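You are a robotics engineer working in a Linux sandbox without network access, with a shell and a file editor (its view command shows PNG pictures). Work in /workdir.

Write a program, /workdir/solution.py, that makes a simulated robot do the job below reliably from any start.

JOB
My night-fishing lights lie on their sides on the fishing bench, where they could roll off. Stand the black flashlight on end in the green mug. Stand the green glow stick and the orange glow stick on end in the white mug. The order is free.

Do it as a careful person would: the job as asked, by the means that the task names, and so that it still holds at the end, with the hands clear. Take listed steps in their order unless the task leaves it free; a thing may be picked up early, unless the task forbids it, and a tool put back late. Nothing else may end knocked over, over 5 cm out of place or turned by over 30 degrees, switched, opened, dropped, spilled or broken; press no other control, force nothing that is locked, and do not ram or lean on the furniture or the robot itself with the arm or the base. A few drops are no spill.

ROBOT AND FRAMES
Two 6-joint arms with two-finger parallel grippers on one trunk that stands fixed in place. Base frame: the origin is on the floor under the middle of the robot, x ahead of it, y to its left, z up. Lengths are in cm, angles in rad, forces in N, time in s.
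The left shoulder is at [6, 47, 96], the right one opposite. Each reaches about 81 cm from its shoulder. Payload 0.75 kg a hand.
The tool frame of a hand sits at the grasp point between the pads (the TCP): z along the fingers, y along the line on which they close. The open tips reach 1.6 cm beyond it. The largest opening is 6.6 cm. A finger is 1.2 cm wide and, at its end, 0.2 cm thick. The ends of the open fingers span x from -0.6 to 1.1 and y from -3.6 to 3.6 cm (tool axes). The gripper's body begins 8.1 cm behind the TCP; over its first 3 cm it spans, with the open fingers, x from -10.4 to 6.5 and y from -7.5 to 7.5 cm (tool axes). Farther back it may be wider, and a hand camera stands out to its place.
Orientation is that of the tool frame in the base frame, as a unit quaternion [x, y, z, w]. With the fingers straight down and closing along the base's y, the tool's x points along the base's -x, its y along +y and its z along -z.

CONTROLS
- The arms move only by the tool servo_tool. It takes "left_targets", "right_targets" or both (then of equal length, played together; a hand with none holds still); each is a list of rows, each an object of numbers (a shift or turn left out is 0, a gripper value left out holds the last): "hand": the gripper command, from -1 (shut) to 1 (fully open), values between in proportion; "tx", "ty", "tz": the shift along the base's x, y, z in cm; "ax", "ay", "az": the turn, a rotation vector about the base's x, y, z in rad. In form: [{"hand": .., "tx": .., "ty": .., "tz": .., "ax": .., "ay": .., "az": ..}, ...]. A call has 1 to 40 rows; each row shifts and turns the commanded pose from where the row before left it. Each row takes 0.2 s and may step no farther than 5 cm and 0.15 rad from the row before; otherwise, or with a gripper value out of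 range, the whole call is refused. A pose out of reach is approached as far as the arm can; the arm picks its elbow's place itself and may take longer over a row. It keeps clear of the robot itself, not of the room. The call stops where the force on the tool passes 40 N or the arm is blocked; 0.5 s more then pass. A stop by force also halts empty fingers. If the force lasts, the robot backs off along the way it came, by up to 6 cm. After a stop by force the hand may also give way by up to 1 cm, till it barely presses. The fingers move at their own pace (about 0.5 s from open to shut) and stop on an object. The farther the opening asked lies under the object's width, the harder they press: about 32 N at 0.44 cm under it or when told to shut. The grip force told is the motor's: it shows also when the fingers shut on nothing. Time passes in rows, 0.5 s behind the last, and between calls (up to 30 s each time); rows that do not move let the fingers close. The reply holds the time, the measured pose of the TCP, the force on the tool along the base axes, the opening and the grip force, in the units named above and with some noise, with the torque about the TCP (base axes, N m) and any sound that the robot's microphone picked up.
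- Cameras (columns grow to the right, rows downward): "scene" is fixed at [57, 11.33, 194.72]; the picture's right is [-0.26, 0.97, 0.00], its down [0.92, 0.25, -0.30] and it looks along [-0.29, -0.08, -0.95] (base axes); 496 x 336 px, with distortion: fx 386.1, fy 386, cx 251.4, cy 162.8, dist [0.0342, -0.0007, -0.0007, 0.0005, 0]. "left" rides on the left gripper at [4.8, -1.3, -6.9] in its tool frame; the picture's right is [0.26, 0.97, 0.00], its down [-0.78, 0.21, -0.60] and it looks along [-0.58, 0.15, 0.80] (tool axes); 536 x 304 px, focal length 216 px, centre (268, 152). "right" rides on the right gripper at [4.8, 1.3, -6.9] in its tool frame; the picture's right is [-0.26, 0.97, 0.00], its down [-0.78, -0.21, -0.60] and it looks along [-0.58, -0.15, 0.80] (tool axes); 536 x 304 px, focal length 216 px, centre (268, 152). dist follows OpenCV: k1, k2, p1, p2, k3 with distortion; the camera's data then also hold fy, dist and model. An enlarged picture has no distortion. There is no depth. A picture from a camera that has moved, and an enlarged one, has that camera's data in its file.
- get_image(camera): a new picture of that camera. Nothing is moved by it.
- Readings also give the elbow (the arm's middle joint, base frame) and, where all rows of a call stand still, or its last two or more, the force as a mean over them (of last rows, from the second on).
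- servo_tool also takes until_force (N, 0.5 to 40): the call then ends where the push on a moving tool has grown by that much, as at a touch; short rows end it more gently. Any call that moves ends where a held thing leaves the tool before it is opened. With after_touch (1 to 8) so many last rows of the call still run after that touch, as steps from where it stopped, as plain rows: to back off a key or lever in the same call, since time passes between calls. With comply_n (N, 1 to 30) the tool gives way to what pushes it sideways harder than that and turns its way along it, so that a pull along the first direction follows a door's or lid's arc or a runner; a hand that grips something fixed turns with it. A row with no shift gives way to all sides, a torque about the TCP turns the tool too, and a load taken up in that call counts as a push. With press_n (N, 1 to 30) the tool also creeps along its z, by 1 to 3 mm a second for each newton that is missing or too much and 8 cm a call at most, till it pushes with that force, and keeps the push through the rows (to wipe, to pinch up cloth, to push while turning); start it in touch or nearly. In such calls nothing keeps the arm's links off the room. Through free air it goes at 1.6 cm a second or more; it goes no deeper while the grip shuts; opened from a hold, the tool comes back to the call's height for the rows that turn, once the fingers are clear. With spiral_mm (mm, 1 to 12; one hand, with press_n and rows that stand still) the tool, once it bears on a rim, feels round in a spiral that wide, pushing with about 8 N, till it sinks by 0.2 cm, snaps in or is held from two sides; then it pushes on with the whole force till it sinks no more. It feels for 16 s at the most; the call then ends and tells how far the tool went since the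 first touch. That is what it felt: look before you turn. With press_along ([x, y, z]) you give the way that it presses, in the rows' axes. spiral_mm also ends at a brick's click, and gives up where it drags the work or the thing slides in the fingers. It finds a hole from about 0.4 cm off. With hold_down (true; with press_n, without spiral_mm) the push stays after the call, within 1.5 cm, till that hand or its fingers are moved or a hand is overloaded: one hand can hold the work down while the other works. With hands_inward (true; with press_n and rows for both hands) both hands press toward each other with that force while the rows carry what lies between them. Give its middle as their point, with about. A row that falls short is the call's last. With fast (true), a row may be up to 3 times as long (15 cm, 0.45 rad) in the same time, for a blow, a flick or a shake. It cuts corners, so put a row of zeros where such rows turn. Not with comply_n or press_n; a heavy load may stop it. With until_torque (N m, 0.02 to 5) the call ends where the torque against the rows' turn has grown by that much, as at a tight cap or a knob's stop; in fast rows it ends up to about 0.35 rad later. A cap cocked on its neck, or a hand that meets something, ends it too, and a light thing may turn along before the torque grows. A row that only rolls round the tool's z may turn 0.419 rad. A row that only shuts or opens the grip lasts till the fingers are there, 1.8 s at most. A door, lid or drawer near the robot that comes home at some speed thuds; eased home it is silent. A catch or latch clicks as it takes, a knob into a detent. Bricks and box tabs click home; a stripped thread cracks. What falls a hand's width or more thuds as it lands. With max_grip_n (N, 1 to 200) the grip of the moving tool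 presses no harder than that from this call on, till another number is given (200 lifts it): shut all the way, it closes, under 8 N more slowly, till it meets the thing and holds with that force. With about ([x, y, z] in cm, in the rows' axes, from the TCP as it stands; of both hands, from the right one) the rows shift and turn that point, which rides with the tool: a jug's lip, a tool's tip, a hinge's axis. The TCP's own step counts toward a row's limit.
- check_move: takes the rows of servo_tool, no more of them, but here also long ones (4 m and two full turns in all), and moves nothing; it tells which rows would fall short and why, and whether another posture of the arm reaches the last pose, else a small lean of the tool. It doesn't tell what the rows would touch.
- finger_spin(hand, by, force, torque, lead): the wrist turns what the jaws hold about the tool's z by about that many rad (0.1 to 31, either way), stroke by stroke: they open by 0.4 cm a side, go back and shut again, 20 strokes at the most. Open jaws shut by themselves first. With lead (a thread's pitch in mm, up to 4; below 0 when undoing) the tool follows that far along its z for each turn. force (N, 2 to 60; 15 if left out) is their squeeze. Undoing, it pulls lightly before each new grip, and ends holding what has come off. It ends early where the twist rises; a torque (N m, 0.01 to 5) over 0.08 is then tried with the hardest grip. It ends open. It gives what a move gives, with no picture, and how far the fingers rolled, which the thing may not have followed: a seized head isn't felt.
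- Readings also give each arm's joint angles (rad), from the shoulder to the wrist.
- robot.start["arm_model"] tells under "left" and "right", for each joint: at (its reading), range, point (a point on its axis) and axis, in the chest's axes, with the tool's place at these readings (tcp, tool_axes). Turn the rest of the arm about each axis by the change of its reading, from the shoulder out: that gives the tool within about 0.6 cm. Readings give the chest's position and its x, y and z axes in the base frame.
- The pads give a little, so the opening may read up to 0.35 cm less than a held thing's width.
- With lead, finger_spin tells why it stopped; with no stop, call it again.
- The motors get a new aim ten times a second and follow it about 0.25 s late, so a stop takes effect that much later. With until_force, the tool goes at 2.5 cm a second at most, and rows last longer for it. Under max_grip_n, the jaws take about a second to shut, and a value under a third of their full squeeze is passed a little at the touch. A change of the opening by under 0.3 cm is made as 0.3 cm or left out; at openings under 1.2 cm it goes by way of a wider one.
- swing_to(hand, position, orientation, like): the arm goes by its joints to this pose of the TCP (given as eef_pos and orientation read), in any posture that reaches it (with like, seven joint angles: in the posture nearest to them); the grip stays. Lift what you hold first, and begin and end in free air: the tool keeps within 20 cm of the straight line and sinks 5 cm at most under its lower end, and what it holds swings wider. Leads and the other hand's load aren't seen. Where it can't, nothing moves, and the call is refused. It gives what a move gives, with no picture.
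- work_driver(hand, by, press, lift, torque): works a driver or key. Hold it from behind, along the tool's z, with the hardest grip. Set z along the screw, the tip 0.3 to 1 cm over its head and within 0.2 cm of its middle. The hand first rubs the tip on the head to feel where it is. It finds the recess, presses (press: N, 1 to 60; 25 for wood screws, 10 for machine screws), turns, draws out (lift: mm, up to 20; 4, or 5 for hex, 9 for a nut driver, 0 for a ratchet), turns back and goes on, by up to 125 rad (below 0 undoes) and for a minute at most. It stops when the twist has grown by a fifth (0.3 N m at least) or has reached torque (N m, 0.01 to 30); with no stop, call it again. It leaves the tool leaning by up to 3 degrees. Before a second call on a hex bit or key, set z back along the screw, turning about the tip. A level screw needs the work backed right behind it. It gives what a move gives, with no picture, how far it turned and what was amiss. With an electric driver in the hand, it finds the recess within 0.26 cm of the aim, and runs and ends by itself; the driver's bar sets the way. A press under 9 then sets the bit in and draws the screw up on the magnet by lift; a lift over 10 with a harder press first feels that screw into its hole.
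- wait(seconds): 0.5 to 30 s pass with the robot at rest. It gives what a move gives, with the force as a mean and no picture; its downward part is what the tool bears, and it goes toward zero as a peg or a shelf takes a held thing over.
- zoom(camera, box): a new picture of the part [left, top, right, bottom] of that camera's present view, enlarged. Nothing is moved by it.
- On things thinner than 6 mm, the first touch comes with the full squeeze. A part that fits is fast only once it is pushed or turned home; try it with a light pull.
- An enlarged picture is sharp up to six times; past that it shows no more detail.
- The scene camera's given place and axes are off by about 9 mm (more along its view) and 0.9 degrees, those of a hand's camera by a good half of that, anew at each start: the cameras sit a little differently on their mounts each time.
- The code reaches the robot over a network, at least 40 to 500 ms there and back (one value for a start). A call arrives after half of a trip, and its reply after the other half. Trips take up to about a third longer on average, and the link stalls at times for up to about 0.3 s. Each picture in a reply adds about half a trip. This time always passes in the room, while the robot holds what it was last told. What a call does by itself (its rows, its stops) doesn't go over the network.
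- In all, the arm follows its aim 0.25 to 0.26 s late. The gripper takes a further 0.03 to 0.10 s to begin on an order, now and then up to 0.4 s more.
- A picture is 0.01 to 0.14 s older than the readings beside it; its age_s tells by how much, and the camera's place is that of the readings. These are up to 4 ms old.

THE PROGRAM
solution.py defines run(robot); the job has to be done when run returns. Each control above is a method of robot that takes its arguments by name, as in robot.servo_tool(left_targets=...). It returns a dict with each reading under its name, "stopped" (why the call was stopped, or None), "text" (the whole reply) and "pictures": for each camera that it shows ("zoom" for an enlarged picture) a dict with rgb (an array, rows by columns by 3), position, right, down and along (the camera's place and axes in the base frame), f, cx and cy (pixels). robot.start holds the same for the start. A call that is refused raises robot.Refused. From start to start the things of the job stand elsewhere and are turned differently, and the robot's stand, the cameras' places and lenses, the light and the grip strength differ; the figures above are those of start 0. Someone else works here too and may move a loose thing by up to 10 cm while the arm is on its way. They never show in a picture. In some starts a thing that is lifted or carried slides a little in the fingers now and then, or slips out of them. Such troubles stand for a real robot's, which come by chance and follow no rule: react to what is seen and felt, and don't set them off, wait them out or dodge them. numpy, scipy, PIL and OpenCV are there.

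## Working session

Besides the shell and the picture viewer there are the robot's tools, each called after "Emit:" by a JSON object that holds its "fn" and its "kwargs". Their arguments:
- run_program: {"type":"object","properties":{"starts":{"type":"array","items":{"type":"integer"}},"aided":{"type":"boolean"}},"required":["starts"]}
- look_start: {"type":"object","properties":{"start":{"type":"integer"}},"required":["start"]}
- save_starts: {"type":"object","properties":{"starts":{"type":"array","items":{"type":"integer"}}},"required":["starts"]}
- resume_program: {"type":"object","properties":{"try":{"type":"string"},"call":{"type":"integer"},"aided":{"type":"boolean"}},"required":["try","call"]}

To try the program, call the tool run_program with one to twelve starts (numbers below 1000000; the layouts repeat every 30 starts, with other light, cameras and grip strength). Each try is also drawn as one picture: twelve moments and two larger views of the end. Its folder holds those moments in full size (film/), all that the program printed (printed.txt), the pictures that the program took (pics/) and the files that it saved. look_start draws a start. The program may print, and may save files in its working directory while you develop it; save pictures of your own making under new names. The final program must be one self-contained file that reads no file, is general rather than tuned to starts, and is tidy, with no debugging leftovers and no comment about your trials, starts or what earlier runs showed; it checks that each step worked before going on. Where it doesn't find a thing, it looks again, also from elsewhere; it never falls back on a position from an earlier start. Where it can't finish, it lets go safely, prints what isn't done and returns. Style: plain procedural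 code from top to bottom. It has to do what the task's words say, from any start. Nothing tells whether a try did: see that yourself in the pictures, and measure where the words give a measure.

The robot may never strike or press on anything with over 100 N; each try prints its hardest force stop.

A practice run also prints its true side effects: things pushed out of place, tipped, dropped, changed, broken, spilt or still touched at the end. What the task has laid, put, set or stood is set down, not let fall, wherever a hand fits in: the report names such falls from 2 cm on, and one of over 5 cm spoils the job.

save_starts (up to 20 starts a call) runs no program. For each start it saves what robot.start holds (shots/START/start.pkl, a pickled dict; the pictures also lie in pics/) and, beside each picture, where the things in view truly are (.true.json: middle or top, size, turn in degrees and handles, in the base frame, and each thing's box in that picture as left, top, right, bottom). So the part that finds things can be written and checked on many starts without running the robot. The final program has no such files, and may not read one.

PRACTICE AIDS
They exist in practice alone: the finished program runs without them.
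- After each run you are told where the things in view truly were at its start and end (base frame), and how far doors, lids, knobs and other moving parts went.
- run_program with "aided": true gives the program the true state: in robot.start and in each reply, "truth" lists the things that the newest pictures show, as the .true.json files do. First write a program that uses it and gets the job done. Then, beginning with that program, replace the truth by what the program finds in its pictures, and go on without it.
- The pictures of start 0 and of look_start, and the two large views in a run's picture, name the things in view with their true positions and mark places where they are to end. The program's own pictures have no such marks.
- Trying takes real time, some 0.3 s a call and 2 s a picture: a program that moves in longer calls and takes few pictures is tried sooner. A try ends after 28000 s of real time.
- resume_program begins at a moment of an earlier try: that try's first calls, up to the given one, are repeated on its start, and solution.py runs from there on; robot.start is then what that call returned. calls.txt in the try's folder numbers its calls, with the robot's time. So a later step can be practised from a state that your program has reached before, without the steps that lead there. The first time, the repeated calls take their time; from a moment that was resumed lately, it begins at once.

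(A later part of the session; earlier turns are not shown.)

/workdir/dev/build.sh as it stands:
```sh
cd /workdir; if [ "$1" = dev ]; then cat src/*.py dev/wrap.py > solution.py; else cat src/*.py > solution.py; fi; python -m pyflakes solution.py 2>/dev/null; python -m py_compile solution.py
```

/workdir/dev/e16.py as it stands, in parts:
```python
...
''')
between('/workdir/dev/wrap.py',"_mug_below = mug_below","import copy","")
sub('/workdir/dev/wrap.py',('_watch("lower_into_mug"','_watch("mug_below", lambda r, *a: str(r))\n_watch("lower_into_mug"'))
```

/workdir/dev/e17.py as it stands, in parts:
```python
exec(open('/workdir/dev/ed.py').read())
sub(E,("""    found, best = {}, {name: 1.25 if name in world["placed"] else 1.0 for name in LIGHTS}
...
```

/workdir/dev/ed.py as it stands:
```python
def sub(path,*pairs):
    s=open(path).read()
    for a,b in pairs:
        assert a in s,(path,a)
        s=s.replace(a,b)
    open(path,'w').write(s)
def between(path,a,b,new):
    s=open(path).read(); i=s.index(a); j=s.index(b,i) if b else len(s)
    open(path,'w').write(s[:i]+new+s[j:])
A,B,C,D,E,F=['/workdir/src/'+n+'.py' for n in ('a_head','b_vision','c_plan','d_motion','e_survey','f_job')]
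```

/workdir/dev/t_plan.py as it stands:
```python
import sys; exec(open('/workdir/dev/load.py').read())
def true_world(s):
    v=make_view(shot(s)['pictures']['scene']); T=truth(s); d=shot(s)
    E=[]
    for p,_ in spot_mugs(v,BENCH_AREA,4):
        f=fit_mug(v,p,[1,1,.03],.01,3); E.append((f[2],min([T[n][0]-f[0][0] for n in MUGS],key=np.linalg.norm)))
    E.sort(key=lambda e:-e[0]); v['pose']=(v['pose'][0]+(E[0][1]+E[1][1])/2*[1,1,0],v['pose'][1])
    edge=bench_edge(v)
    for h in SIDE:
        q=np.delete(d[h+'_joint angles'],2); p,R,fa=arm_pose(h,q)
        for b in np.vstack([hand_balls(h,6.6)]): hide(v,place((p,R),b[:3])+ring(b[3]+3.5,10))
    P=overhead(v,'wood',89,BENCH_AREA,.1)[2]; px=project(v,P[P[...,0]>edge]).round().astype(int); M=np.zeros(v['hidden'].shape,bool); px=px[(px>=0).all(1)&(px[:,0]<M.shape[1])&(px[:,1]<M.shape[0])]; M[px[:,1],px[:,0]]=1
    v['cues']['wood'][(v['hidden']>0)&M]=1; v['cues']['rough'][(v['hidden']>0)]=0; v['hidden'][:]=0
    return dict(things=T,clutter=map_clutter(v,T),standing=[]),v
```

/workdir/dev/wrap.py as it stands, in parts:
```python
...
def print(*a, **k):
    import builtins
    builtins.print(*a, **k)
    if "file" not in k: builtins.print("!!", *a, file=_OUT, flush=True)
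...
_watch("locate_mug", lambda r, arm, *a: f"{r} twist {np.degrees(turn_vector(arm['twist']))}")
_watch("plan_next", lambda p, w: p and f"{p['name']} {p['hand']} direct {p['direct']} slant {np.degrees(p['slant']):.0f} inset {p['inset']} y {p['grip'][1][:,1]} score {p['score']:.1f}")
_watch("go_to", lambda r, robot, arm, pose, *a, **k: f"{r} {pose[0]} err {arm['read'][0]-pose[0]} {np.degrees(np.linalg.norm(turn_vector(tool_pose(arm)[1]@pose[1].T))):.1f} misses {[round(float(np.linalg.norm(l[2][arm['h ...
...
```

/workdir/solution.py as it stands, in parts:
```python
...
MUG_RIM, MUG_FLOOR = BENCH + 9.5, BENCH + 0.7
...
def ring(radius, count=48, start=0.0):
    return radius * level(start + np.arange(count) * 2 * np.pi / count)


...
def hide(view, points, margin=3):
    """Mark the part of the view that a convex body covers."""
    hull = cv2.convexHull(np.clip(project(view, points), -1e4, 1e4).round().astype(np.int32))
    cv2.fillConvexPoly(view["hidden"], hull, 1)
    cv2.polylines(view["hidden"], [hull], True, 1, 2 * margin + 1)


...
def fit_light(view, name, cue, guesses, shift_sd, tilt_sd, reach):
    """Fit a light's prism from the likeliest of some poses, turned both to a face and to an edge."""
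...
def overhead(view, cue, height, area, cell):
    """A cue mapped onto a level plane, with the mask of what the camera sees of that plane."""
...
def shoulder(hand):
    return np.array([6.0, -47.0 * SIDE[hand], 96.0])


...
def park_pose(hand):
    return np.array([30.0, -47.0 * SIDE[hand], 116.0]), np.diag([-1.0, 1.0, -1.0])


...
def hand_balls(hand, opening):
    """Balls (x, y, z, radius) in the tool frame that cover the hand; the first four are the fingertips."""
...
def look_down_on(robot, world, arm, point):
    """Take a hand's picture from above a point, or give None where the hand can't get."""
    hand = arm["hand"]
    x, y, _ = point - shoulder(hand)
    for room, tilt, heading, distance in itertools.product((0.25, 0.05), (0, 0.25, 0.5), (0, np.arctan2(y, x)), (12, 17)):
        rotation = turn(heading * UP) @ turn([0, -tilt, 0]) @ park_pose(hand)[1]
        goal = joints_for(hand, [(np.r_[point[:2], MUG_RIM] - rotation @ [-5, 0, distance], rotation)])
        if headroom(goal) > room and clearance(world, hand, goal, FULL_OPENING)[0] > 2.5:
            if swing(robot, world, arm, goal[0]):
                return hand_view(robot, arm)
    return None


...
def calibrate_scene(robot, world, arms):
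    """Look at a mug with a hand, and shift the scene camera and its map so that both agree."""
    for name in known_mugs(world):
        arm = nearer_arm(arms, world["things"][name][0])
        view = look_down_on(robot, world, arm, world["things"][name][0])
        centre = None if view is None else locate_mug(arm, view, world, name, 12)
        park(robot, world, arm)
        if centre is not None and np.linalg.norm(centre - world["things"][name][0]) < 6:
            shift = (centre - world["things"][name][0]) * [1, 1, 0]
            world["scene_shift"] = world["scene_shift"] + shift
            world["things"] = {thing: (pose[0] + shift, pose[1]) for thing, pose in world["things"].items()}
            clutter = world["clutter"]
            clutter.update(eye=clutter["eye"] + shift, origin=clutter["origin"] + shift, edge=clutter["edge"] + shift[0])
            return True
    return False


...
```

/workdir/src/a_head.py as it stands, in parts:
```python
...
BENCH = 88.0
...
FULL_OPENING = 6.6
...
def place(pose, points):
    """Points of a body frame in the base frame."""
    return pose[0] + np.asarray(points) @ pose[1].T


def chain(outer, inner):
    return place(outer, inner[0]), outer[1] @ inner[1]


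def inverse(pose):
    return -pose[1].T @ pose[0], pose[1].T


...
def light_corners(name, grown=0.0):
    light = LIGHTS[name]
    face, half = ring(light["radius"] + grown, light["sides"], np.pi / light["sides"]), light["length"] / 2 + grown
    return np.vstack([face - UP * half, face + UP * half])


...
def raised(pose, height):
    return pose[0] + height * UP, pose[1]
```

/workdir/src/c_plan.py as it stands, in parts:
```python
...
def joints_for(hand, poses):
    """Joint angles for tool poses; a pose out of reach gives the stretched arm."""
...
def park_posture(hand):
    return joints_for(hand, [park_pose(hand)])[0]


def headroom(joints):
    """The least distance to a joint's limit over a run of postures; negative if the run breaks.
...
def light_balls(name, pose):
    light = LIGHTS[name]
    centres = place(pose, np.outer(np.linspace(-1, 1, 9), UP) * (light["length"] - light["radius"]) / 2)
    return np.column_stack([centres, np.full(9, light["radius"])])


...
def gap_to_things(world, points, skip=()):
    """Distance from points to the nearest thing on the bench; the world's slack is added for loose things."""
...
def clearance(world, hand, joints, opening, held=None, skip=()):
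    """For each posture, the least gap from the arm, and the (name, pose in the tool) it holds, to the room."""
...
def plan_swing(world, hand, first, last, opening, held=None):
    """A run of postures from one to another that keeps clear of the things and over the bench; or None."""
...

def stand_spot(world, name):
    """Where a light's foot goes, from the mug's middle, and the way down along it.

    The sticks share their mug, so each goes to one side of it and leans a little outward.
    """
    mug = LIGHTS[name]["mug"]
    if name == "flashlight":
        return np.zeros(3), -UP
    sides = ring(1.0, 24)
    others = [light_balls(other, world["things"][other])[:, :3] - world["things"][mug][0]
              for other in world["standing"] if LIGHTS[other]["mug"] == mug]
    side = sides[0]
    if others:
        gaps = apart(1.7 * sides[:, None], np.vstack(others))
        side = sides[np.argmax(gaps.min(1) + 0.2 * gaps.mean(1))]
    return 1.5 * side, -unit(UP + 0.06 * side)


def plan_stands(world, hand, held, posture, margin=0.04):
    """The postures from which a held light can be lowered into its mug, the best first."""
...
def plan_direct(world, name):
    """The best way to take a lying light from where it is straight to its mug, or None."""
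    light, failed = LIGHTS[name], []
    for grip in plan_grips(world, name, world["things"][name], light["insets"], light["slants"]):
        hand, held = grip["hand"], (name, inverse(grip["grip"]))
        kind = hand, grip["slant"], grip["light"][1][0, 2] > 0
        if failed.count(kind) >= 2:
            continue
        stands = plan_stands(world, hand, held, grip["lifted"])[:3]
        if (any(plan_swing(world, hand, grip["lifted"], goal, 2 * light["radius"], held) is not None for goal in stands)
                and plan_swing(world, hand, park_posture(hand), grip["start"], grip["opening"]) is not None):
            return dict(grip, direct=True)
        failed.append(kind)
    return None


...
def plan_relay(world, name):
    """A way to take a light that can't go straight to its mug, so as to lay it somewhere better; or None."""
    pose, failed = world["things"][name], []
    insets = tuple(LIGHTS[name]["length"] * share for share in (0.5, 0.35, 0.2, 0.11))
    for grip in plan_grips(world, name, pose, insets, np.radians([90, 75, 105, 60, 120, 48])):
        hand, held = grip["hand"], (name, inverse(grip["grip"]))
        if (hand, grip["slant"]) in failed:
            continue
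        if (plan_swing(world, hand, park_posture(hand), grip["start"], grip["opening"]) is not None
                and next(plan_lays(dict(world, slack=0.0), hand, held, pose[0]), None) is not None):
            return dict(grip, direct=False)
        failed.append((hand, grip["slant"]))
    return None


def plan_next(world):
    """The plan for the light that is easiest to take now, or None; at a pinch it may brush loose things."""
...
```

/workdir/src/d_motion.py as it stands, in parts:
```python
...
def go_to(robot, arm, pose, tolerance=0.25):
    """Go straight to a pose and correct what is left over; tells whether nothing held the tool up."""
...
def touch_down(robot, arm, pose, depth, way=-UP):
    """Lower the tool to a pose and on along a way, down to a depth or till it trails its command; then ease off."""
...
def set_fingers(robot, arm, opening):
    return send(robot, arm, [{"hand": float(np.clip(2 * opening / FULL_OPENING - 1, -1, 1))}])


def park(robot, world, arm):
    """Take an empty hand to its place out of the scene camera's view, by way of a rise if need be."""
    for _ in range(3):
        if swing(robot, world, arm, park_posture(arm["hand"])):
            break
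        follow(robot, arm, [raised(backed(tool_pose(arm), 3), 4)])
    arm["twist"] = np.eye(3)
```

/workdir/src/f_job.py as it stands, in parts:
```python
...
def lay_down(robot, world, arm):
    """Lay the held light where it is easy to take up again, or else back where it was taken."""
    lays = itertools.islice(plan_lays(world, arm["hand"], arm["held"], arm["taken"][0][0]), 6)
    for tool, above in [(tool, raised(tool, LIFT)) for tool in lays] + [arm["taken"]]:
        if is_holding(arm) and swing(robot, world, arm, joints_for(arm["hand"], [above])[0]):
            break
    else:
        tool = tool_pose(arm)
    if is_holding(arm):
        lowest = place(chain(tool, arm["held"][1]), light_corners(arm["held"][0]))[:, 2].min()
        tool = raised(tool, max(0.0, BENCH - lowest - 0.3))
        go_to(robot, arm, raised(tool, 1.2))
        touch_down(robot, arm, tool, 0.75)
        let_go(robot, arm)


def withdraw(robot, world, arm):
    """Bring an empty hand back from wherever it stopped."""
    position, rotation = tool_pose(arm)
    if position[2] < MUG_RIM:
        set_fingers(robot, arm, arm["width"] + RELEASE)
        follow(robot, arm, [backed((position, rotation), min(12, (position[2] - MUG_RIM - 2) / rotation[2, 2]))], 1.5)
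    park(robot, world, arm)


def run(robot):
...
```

```bash
cd /workdir; grep -nE "mug_below|locate_mug|doesn't show|see_held|lower_into" runs/017_start12/dev.txt | cut -c1-150 | awk -F'[][]' '{print}' | sed -n '1,60p' | grep -B8 -A2 "doesn't show" | cut -d: -f2- ; echo; grep -E "mug_below|locate_mug|doesn't show|see_held|lower_into" runs/017_start8/dev.txt | cut -c1-150 | grep -B6 -A6 "doesn't show"; python dev/t_above.py '017_start12'
```

```text
[132] see_held: True tip in light [ 0.53 -0.03 -3.75] slant 81
[135] see_held: True tip in light [ 0.56  0.03 -4.07] slant 81
[135] locate_mug: None twist [0. 0. 0.]
[137] see_held: True tip in light [ 0.58 -0.25 -4.21] slant 80
[137] locate_mug: [44.3   2.89 97.61] twist [0.16 0.26 0.2 ]
[139] see_held: True tip in light [ 0.56 -0.22 -4.13] slant 80
[140] fit_mug_below: mug [45.12  2.12 97.61] z[0. 0. 1.] q [0.01 0.11]
[140] mug_below: None
!! The white mug doesn't show below the orange stick.
[140] lower_into_mug: False
[143] see_held: True tip in light [ 0.51 -0.21 -4.27] slant 80
[143] locate_mug: [44.04  3.88 97.58] twist [-0.11 -0.37 -0.14]
[146] see_held: True tip in light [ 0.44 -0.22 -4.24] slant 81
[147] fit_mug_below: mug [43.35  3.71 97.57] z[-0. -0.  1.] q [0.03 0.1 ]
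[147] mug_below: [46.55  6.08 97.6 ]
[151] see_held: True tip in light [ 0.42 -0.22 -4.23] slant 81
[152] fit_mug_below: mug [45.43  6.37 97.58] z[0. 0. 1.] q [0.05 0.22]
[152] mug_below: None
!! The white mug doesn't show below the orange stick.
[152] lower_into_mug: False
[155] see_held: True tip in light [ 0.27 -0.46 -4.35] slant 81

[77] see_held: True tip in light [ 0.6  0.  -3.2] slant 62
[79] see_held: True tip in light [ 0.74 -0.16 -2.86] slant 61
[79] locate_mug: [ 55.22 -23.63  97.21] twist [-0.11 -0.17 -0.09]
[81] see_held: True tip in light [ 0.74 -0.16 -2.86] slant 61
[81] fit_mug_below: mug [ 55.61 -22.31  97.21] z[-0.01 -0.04  1.  ] q [0.14 0.42]
[81] mug_below: None
!! The green mug doesn't show below the flashlight.
[81] lower_into_mug: False
[84] see_held: True tip in light [ 0.97 -0.2  -2.61] slant 56
[84] locate_mug: [ 55.57 -23.44  97.97] twist [-0.27  2.23 -0.26]
[86] see_held: True tip in light [ 0.97 -0.2  -2.61] slant 56
[86] fit_mug_below: mug [ 55.86 -22.47  97.99] z[-0.   -0.02  1.  ] q [0.25 0.88]
[86] mug_below: [ 55.86 -22.47  97.99]
tart12:86 0.30 mug 0.29/0.42 err -0.3,0.1 h 11.4
tart12:91 0.32 mug 0.27/0.43 err -0.4,0.0 h 9.8
tart12:140 0.19 h 11.5
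tart12:147 0.51 mug 0.51/0.54 err 1.1,-0.1 h 12.0
tart12:152 0.27 h 12.0
tart12:204 0.59 mug 0.45/0.56 err 0.6,-0.2 h 12.3
tart12:207 0.44 mug 0.41/0.57 err -0.5,0.3 h 10.1
tart12:210 0.54 mug 0.49/0.58 err 0.7,-0.3 h 10.0
tart12:214 0.68 mug 0.45/0.59 err 0.4,-0.0 h 10.0
```

View /workdir/dev/v.png

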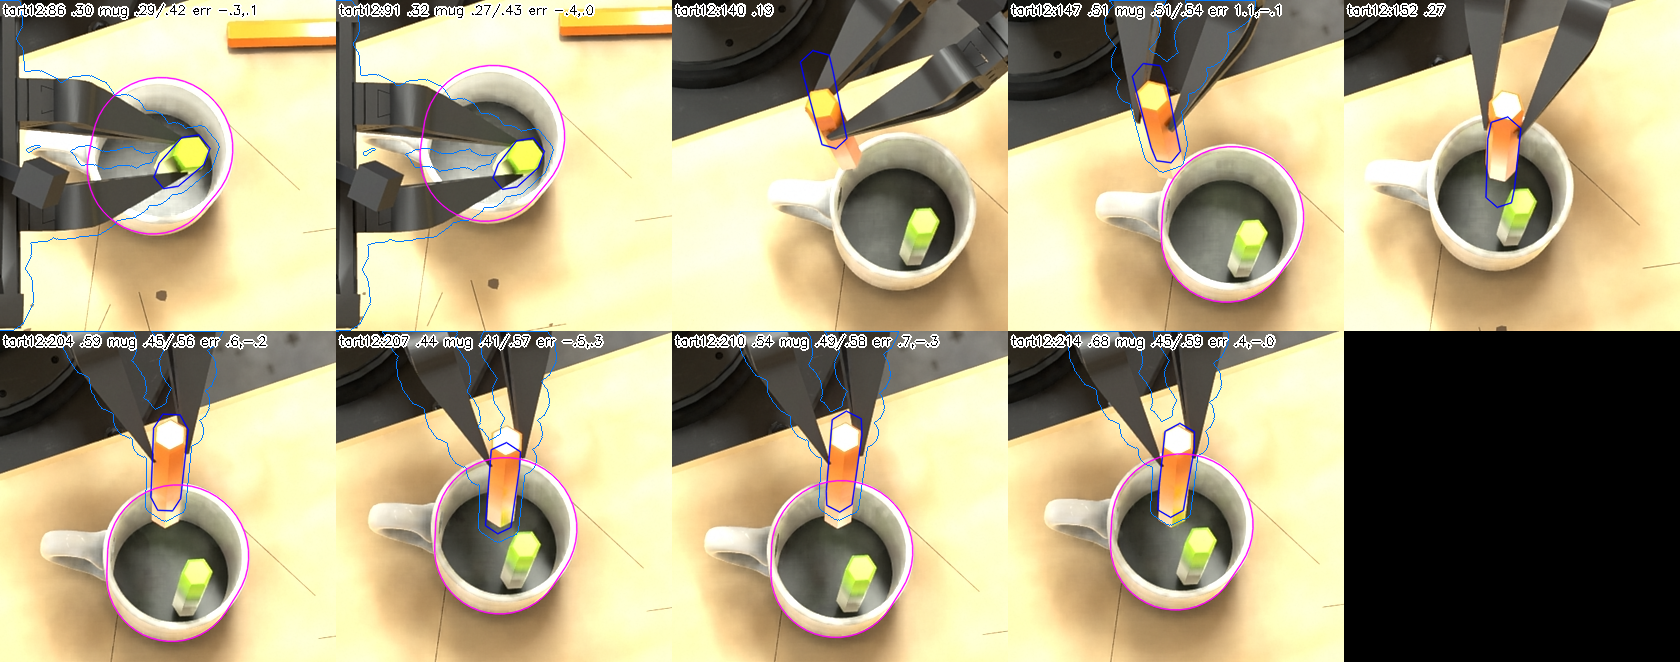

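```bash
cd /workdir && cat > dev/e18.py <<'EOF'
exec(open('/workdir/dev/ed.py').read())
sub(C,("def stand_spot(world, name):",'''def plan_lifts(world, grip):
    """Variants of a grip that lift the light over free wood and back from the bench's edge, the best first."""
    name, hand, tool = grip["name"], grip["hand"], chain(grip["light"], grip["grip"])
    parts, balls, plans = np.linspace(0.2, 1, 5), light_balls(name, grip["light"])[:, :3], []
    for aside in itertools.product((0, 3, 6, 9), (0, -3, 3, -6, 6), [0]):
        shifts = np.outer(parts, grip["lift"] + aside)
        way = joints_for(hand, [(tool[0] + shift, tool[1]) for shift in shifts])
        gaps = clearance(world, hand, way, grip["opening"], (name, inverse(grip["grip"])), [name])
        if not any(aside) or (headroom(way) > 0.15 and (gaps > 1 + 1.5 * parts).all()):
            below = balls + shifts[:, None] * [1, 1, 0]
            near_edge = np.maximum(world["clutter"]["edge"] + 15 - below[..., 0].mean(1), 0)
            near_things = np.maximum(4 - gap_to_things(world, below, [name]).min(1), 0)
            risk = np.mean(parts * (near_edge + 1.5 * near_things)) + 0.05 * np.linalg.norm(aside)
            plans.append((risk, dict(grip, lift=shifts[-1], lifted=way[-1])))
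    return [plan for _, plan in sorted(plans, key=lambda plan: plan[0])]


def stand_spot(world, name):'''))
between(C,"""        stands = plan_stands(world, hand, held, grip["lifted"])[:3]""","        failed.append(kind)",'''        stands = plan_stands(world, hand, held, grip["lifted"])[:3]
        if stands and plan_swing(world, hand, park_posture(hand), grip["start"], grip["opening"]) is not None:
            for plan, goal in itertools.product(plan_lifts(world, grip)[:2] + [grip], stands):
                if plan_swing(world, hand, plan["lifted"], goal, 2 * light["radius"], held) is not None:
                    return dict(plan, direct=True)
''')
sub(C,("""            return dict(grip, direct=False)""","""            return dict(plan_lifts(world, grip)[0], direct=False)"""))
sub(F,("""2) / rotation[2, 2]))], 1.5)
    park(robot, world, arm)
""","""2) / rotation[2, 2]))], 1.5)
    park(robot, world, arm)
    set_fingers(robot, arm, FULL_OPENING)
"""))
sub('/workdir/dev/wrap.py',("score {p['score']:.1f}","score {p['score']:.1f} lift {p['lift'].round()}"))
EOF
python dev/e18.py && cat dev/mc.py && cat > dev/t_lift.py <<'EOF'
import sys; exec(open('/workdir/dev/load.py').read())
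for d in sorted(glob.glob(f'/workdir/runs/{sys.argv[1]}')):
    S=pickle.load(open(d+'/states.pkl','rb')); o=[]
    for s in S:
        if s['fn']!='plan_next': continue
        t=time.time(); p=plan_next(s['world'])
        if p: o.append(f"{p['name'][0]} x{p['light'][0][0]-s['world']['clutter']['edge']:.0f} {p['lift'].round().astype(int).tolist()} {time.time()-t:.0f}s")
    print(d[-8:],' | '.join(o),flush=True)
EOF
python dev/t_lift.py '017*'
```

```text
"""mc.py N: planner coverage after random displacements; failures -> dev/mc_fail.pkl"""
import os; os.environ['OMP_NUM_THREADS']=os.environ['OPENBLAS_NUM_THREADS']='1'
exec(open('/workdir/dev/t_plan.py').read().split("HOME=")[0]); import copy, multiprocessing as mp
cv2.setNumThreads(1)
if not os.path.exists('/workdir/dev/mc_worlds.pkl'): pickle.dump([dict(true_world(s)[0],tried=[]) for s in range(30)],open('/workdir/dev/mc_worlds.pkl','wb'))
WORLDS=pickle.load(open('/workdir/dev/mc_worlds.pkl','rb'))
def put(W,n):
    off,down=stand_spot(W,n); W['things'][n]=upright(W['things'][LIGHTS[n]['mug']][0]+off-8.8*UP,down,n); W['standing'].append(n)
def make(k):
    rng=np.random.default_rng(k); W=copy.deepcopy(WORLDS[k%30]); W['slack']=0.; n=list(LIGHTS)[k//30%3]; what=LIGHTS[n]['mug'] if rng.random()<.3 else n
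    for o in LIGHTS:
        if o!=n and rng.random()<.5: put(W,o)
    sh=rng.normal(0,1.3,3)*[1,1,0]+[.7,0,0]; W['things']={t:(p[0]+sh,p[1]) for t,p in W['things'].items()}; c=W['clutter']; c.update(eye=c['eye']+sh,origin=c['origin']+sh,edge=c['edge']+sh[0])
    p,R=W['things'][what]
    for _ in range(200):
        q=(p+level(rng.uniform(0,6.283))*rng.uniform(5.5,8.5),turn(UP*rng.uniform(-.35,.35))@R)
        if what==n: pts=light_balls(n,q)[:,:3]; r=LIGHTS[n]['radius']
        else: pts=place(q,np.vstack([ring(3.9,16)-8.5*UP,[[7.6,0,-5]]])); r=0
        if gap_to_things(W,pts,[what]+W['standing']).min()>r+.2 and pts[:,0].min()>W['clutter']['edge']+1: break
    if what==n: W['things'][n]=q
    else: carry_along(W,what,q[0]); W['things'][what]=q
    return W,n,what
def solve(W,n):
    o=[]
    for _ in range(4):
        p=plan_next(dict(W,standing=W['standing'],things=W['things'])) if 0 else None
        keep=dict(LIGHTS)
        p=only(W,n)
        if p is None:
            rest=[m for m in LIGHTS if m!=n and m not in W['standing']]
            if not rest: return False,o
            for m in rest: put(W,m)
            o.append('later'); continue
        o.append(f"{'D' if p['direct'] else 'R'}{p['hand'][0]}{np.degrees(p['slant']):.0f}/{p.get('opening',0)}/{p.get('leeway',0)}")
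        if p['direct']: return True,o
        held=(n,inverse(p['grip'])); tool=next(plan_lays(W,p['hand'],held,W['things'][n][0]),None)
        if tool is None: return False,o+['nolay']
        W['things'][n]=laid_level(chain(tool,held[1]))
    return False,o
def only(W,n):
    global plan_direct,plan_relay
    a,b=plan_direct,plan_relay
    plan_direct=lambda w,m,*x: a(w,m,*x) if m==n else None; plan_relay=lambda w,m,*x: b(w,m,*x) if m==n else None
    try: return plan_next(W)
    finally: plan_direct,plan_relay=a,b
def job(k):
    W,n,what=make(k); t=time.time(); ok,o=solve(W,n); return k,ok,n,what,o,round(time.time()-t,1)
if __name__=='__main__':
    ks=range(int(sys.argv[1])) if ',' not in sys.argv[1] else [int(x) for x in sys.argv[1].split(',') if x]
    with mp.Pool(2) as P: R=P.map(job,ks,1)
    print('ok',sum(r[1] for r in R),'of',len(R),'direct at once',sum(r[1] and len(r[4])==1 for r in R),'max time',max(r[5] for r in R))
    for r in R:
        if not r[1] or len(sys.argv)>2: print(r)
    print(','.join(str(r[0]) for r in R if not r[1])); print('indirect',','.join(str(r[0]) for r in R if r[1] and len(r[4])>1))
_start10 f x3 [9, 0, 13] 1s | g x16 [0, 0, 13] 1s | o x8 [3, 0, 13] 0s | o x10 [3, -6, 13] 0s
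_start11 f x8 [9, 3, 13] 1s | g x15 [0, 3, 13] 0s | o x14 [3, 0, 13] 0s
_start12 f x3 [9, -6, 13] 1s | g x5 [9, 0, 13] 1s | o x4 [9, 0, 13] 0s | o x9 [3, -3, 13] 0s
_start19 g x13 [3, 0, 13] 1s | f x3 [6, 3, 13] 0s | o x13 [3, 0, 13] 0s
7_start2 o x19 [0, 0, 13] 1s | f x1 [0, 0, 13] 0s | f x1 [0, 0, 13] 0s | g x10 [6, 0, 13] 0s
_start23 f x5 [9, -6, 13] 1s | g x5 [9, 0, 13] 1s | f x6 [9, -6, 13] 0s | o x11 [6, 0, 13] 0s
_start27 o x6 [9, 0, 13] 1s | f x3 [0, 0, 13] 0s | f x3 [0, 0, 13] 0s | g x14 [3, -3, 13] 0s
7_start3 f x2 [9, -6, 13] 1s | g x6 [9, 0, 13] 1s | g x6 [9, 0, 13] 1s | g x6 [9, 0, 13] 1s | o x8 [6, 0, 13] 0s
7_start5 f x3 [9, 6, 13] 1s | o x8 [9, 0, 13] 1s | g x5 [0, 0, 13] 0s
7_start7 o x10 [9, -3, 13] 1s | f x3 [3, -3, 13] 0s | f x7 [0, 0, 13] 1s | g x5 [9, 3, 13] 0s
7_start8 o x5 [3, 3, 13] 1s | f x9 [6, 0, 13] 0s | g x13 [3, 3, 13] 0s | g x10 [3, -3, 13] 0s
7_start9 f x7 [9, 3, 13] 1s | o x4 [3, -3, 13] 1s | f x5 [9, 6, 13] 0s | g x14 [0, 0, 13] 0s
```

```bash
cd /workdir && cat > dev/e19.py <<'EOF'
exec(open('/workdir/dev/ed.py').read())
sub(F,('''    """Lay the held light where it is easy to take up again, or else back where it was taken."""''',
'''    """Lay the held light where it is easy to take up again, else where it was taken, else straight down."""'''),
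("""        lowest = place(chain(tool, arm["held"][1]), light_corners(arm["held"][0]))[:, 2].min()
        tool = raised(tool, max(0.0, BENCH - lowest - 0.3))
        go_to(robot, arm, raised(tool, 1.2))
        touch_down(robot, arm, tool, 0.75)
""","""        height = place(chain(tool, arm["held"][1]), light_corners(arm["held"][0]))[:, 2].min() - BENCH
        tool = raised(tool, max(0.0, -height - 0.3))
        go_to(robot, arm, raised(tool, 1.2))
        touch_down(robot, arm, tool, 0.75 + max(0.0, height))
"""))
EOF
python dev/e19.py; awk 'length>120 {print FILENAME": "FNR": "$0}' src/*.py
```

```text
src/b_vision.py: 256:     wood, green, stick, shade = (overhead(view, cue, MUG_RIM, area, cell)[0] for cue in ("wood", "green", "stick", "shade"))
src/c_plan.py: 58:     finger += [(x * side, y, z, r) for x, y, z, r in ((0.6, 1.0, -1.9, 1.1), (1.1, 1.4, -4.2, 1.5), (0.9, 1.5, -6.7, 1.6))
src/e_survey.py: 12:         hide(view, place(park_pose(hand), np.vstack([ball[:3] + ring(ball[3] + 2, 8) for ball in hand_balls(hand, FULL_OPENING)])))
src/e_survey.py: 174:     for room, tilt, heading, distance in itertools.product((0.25, 0.05), (0, 0.25, 0.5), (0, np.arctan2(y, x)), (12, 17)):
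src/e_survey.py: 199:             clutter.update(eye=clutter["eye"] + shift, origin=clutter["origin"] + shift, edge=clutter["edge"] + shift[0])
src/e_survey.py: 214:     pose, _, quality = fit_light(view, name, "shade" if name == "flashlight" else name, guesses, [0.7, 0.7, 0.3], 0.1, 12)
```

```bash
cd /workdir && cat > dev/e20.py <<'EOF'
exec(open('/workdir/dev/ed.py').read())
sub(B,("""    wood, green, stick, shade = (overhead(view, cue, MUG_RIM, area, cell)[0] for cue in ("wood", "green", "stick", "shade"))
""","""    wood, green, stick, shade = (overhead(view, cue, MUG_RIM, area, cell)[0]
                                 for cue in ("wood", "green", "stick", "shade"))
"""))
sub(C,("""    finger += [(x * side, y, z, r) for x, y, z, r in ((0.6, 1.0, -1.9, 1.1), (1.1, 1.4, -4.2, 1.5), (0.9, 1.5, -6.7, 1.6))
               for side in (-1, 1)]
""","""    for x, y, z, r in (0.6, 1.0, -1.9, 1.1), (1.1, 1.4, -4.2, 1.5), (0.9, 1.5, -6.7, 1.6):
        finger += [(-x, y, z, r), (x, y, z, r)]
"""))
sub(E,("""        hide(view, place(park_pose(hand), np.vstack([ball[:3] + ring(ball[3] + 2, 8) for ball in hand_balls(hand, FULL_OPENING)])))
""","""        outline = np.vstack([ball[:3] + ring(ball[3] + 2, 8) for ball in hand_balls(hand, FULL_OPENING)])
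        hide(view, place(park_pose(hand), outline))
"""),
("""    x, y, _ = point - shoulder(hand)
    for room, tilt, heading, distance in itertools.product((0.25, 0.05), (0, 0.25, 0.5), (0, np.arctan2(y, x)), (12, 17)):
""","""    x, y, _ = point - shoulder(hand)
    headings = 0, np.arctan2(y, x)
    for room, tilt, heading, distance in itertools.product((0.25, 0.05), (0, 0.25, 0.5), headings, (12, 17)):
"""),
("""            clutter = world["clutter"]
            clutter.update(eye=clutter["eye"] + shift, origin=clutter["origin"] + shift, edge=clutter["edge"] + shift[0])
""","""            for key, change in ("eye", shift), ("origin", shift), ("edge", shift[0]):
                world["clutter"][key] = world["clutter"][key] + change
"""),
("""    pose, _, quality = fit_light(view, name, "shade" if name == "flashlight" else name, guesses, [0.7, 0.7, 0.3], 0.1, 12)
""","""    cue = "shade" if name == "flashlight" else name
    pose, _, quality = fit_light(view, name, cue, guesses, [0.7, 0.7, 0.3], 0.1, 12)
"""))
EOF
python dev/e20.py; awk 'length>120 {print FILENAME": "FNR": "$0}' src/*.py; sh dev/build.sh dev && cp solution.py dev/sol_018.py
```

```text
(no output)
```

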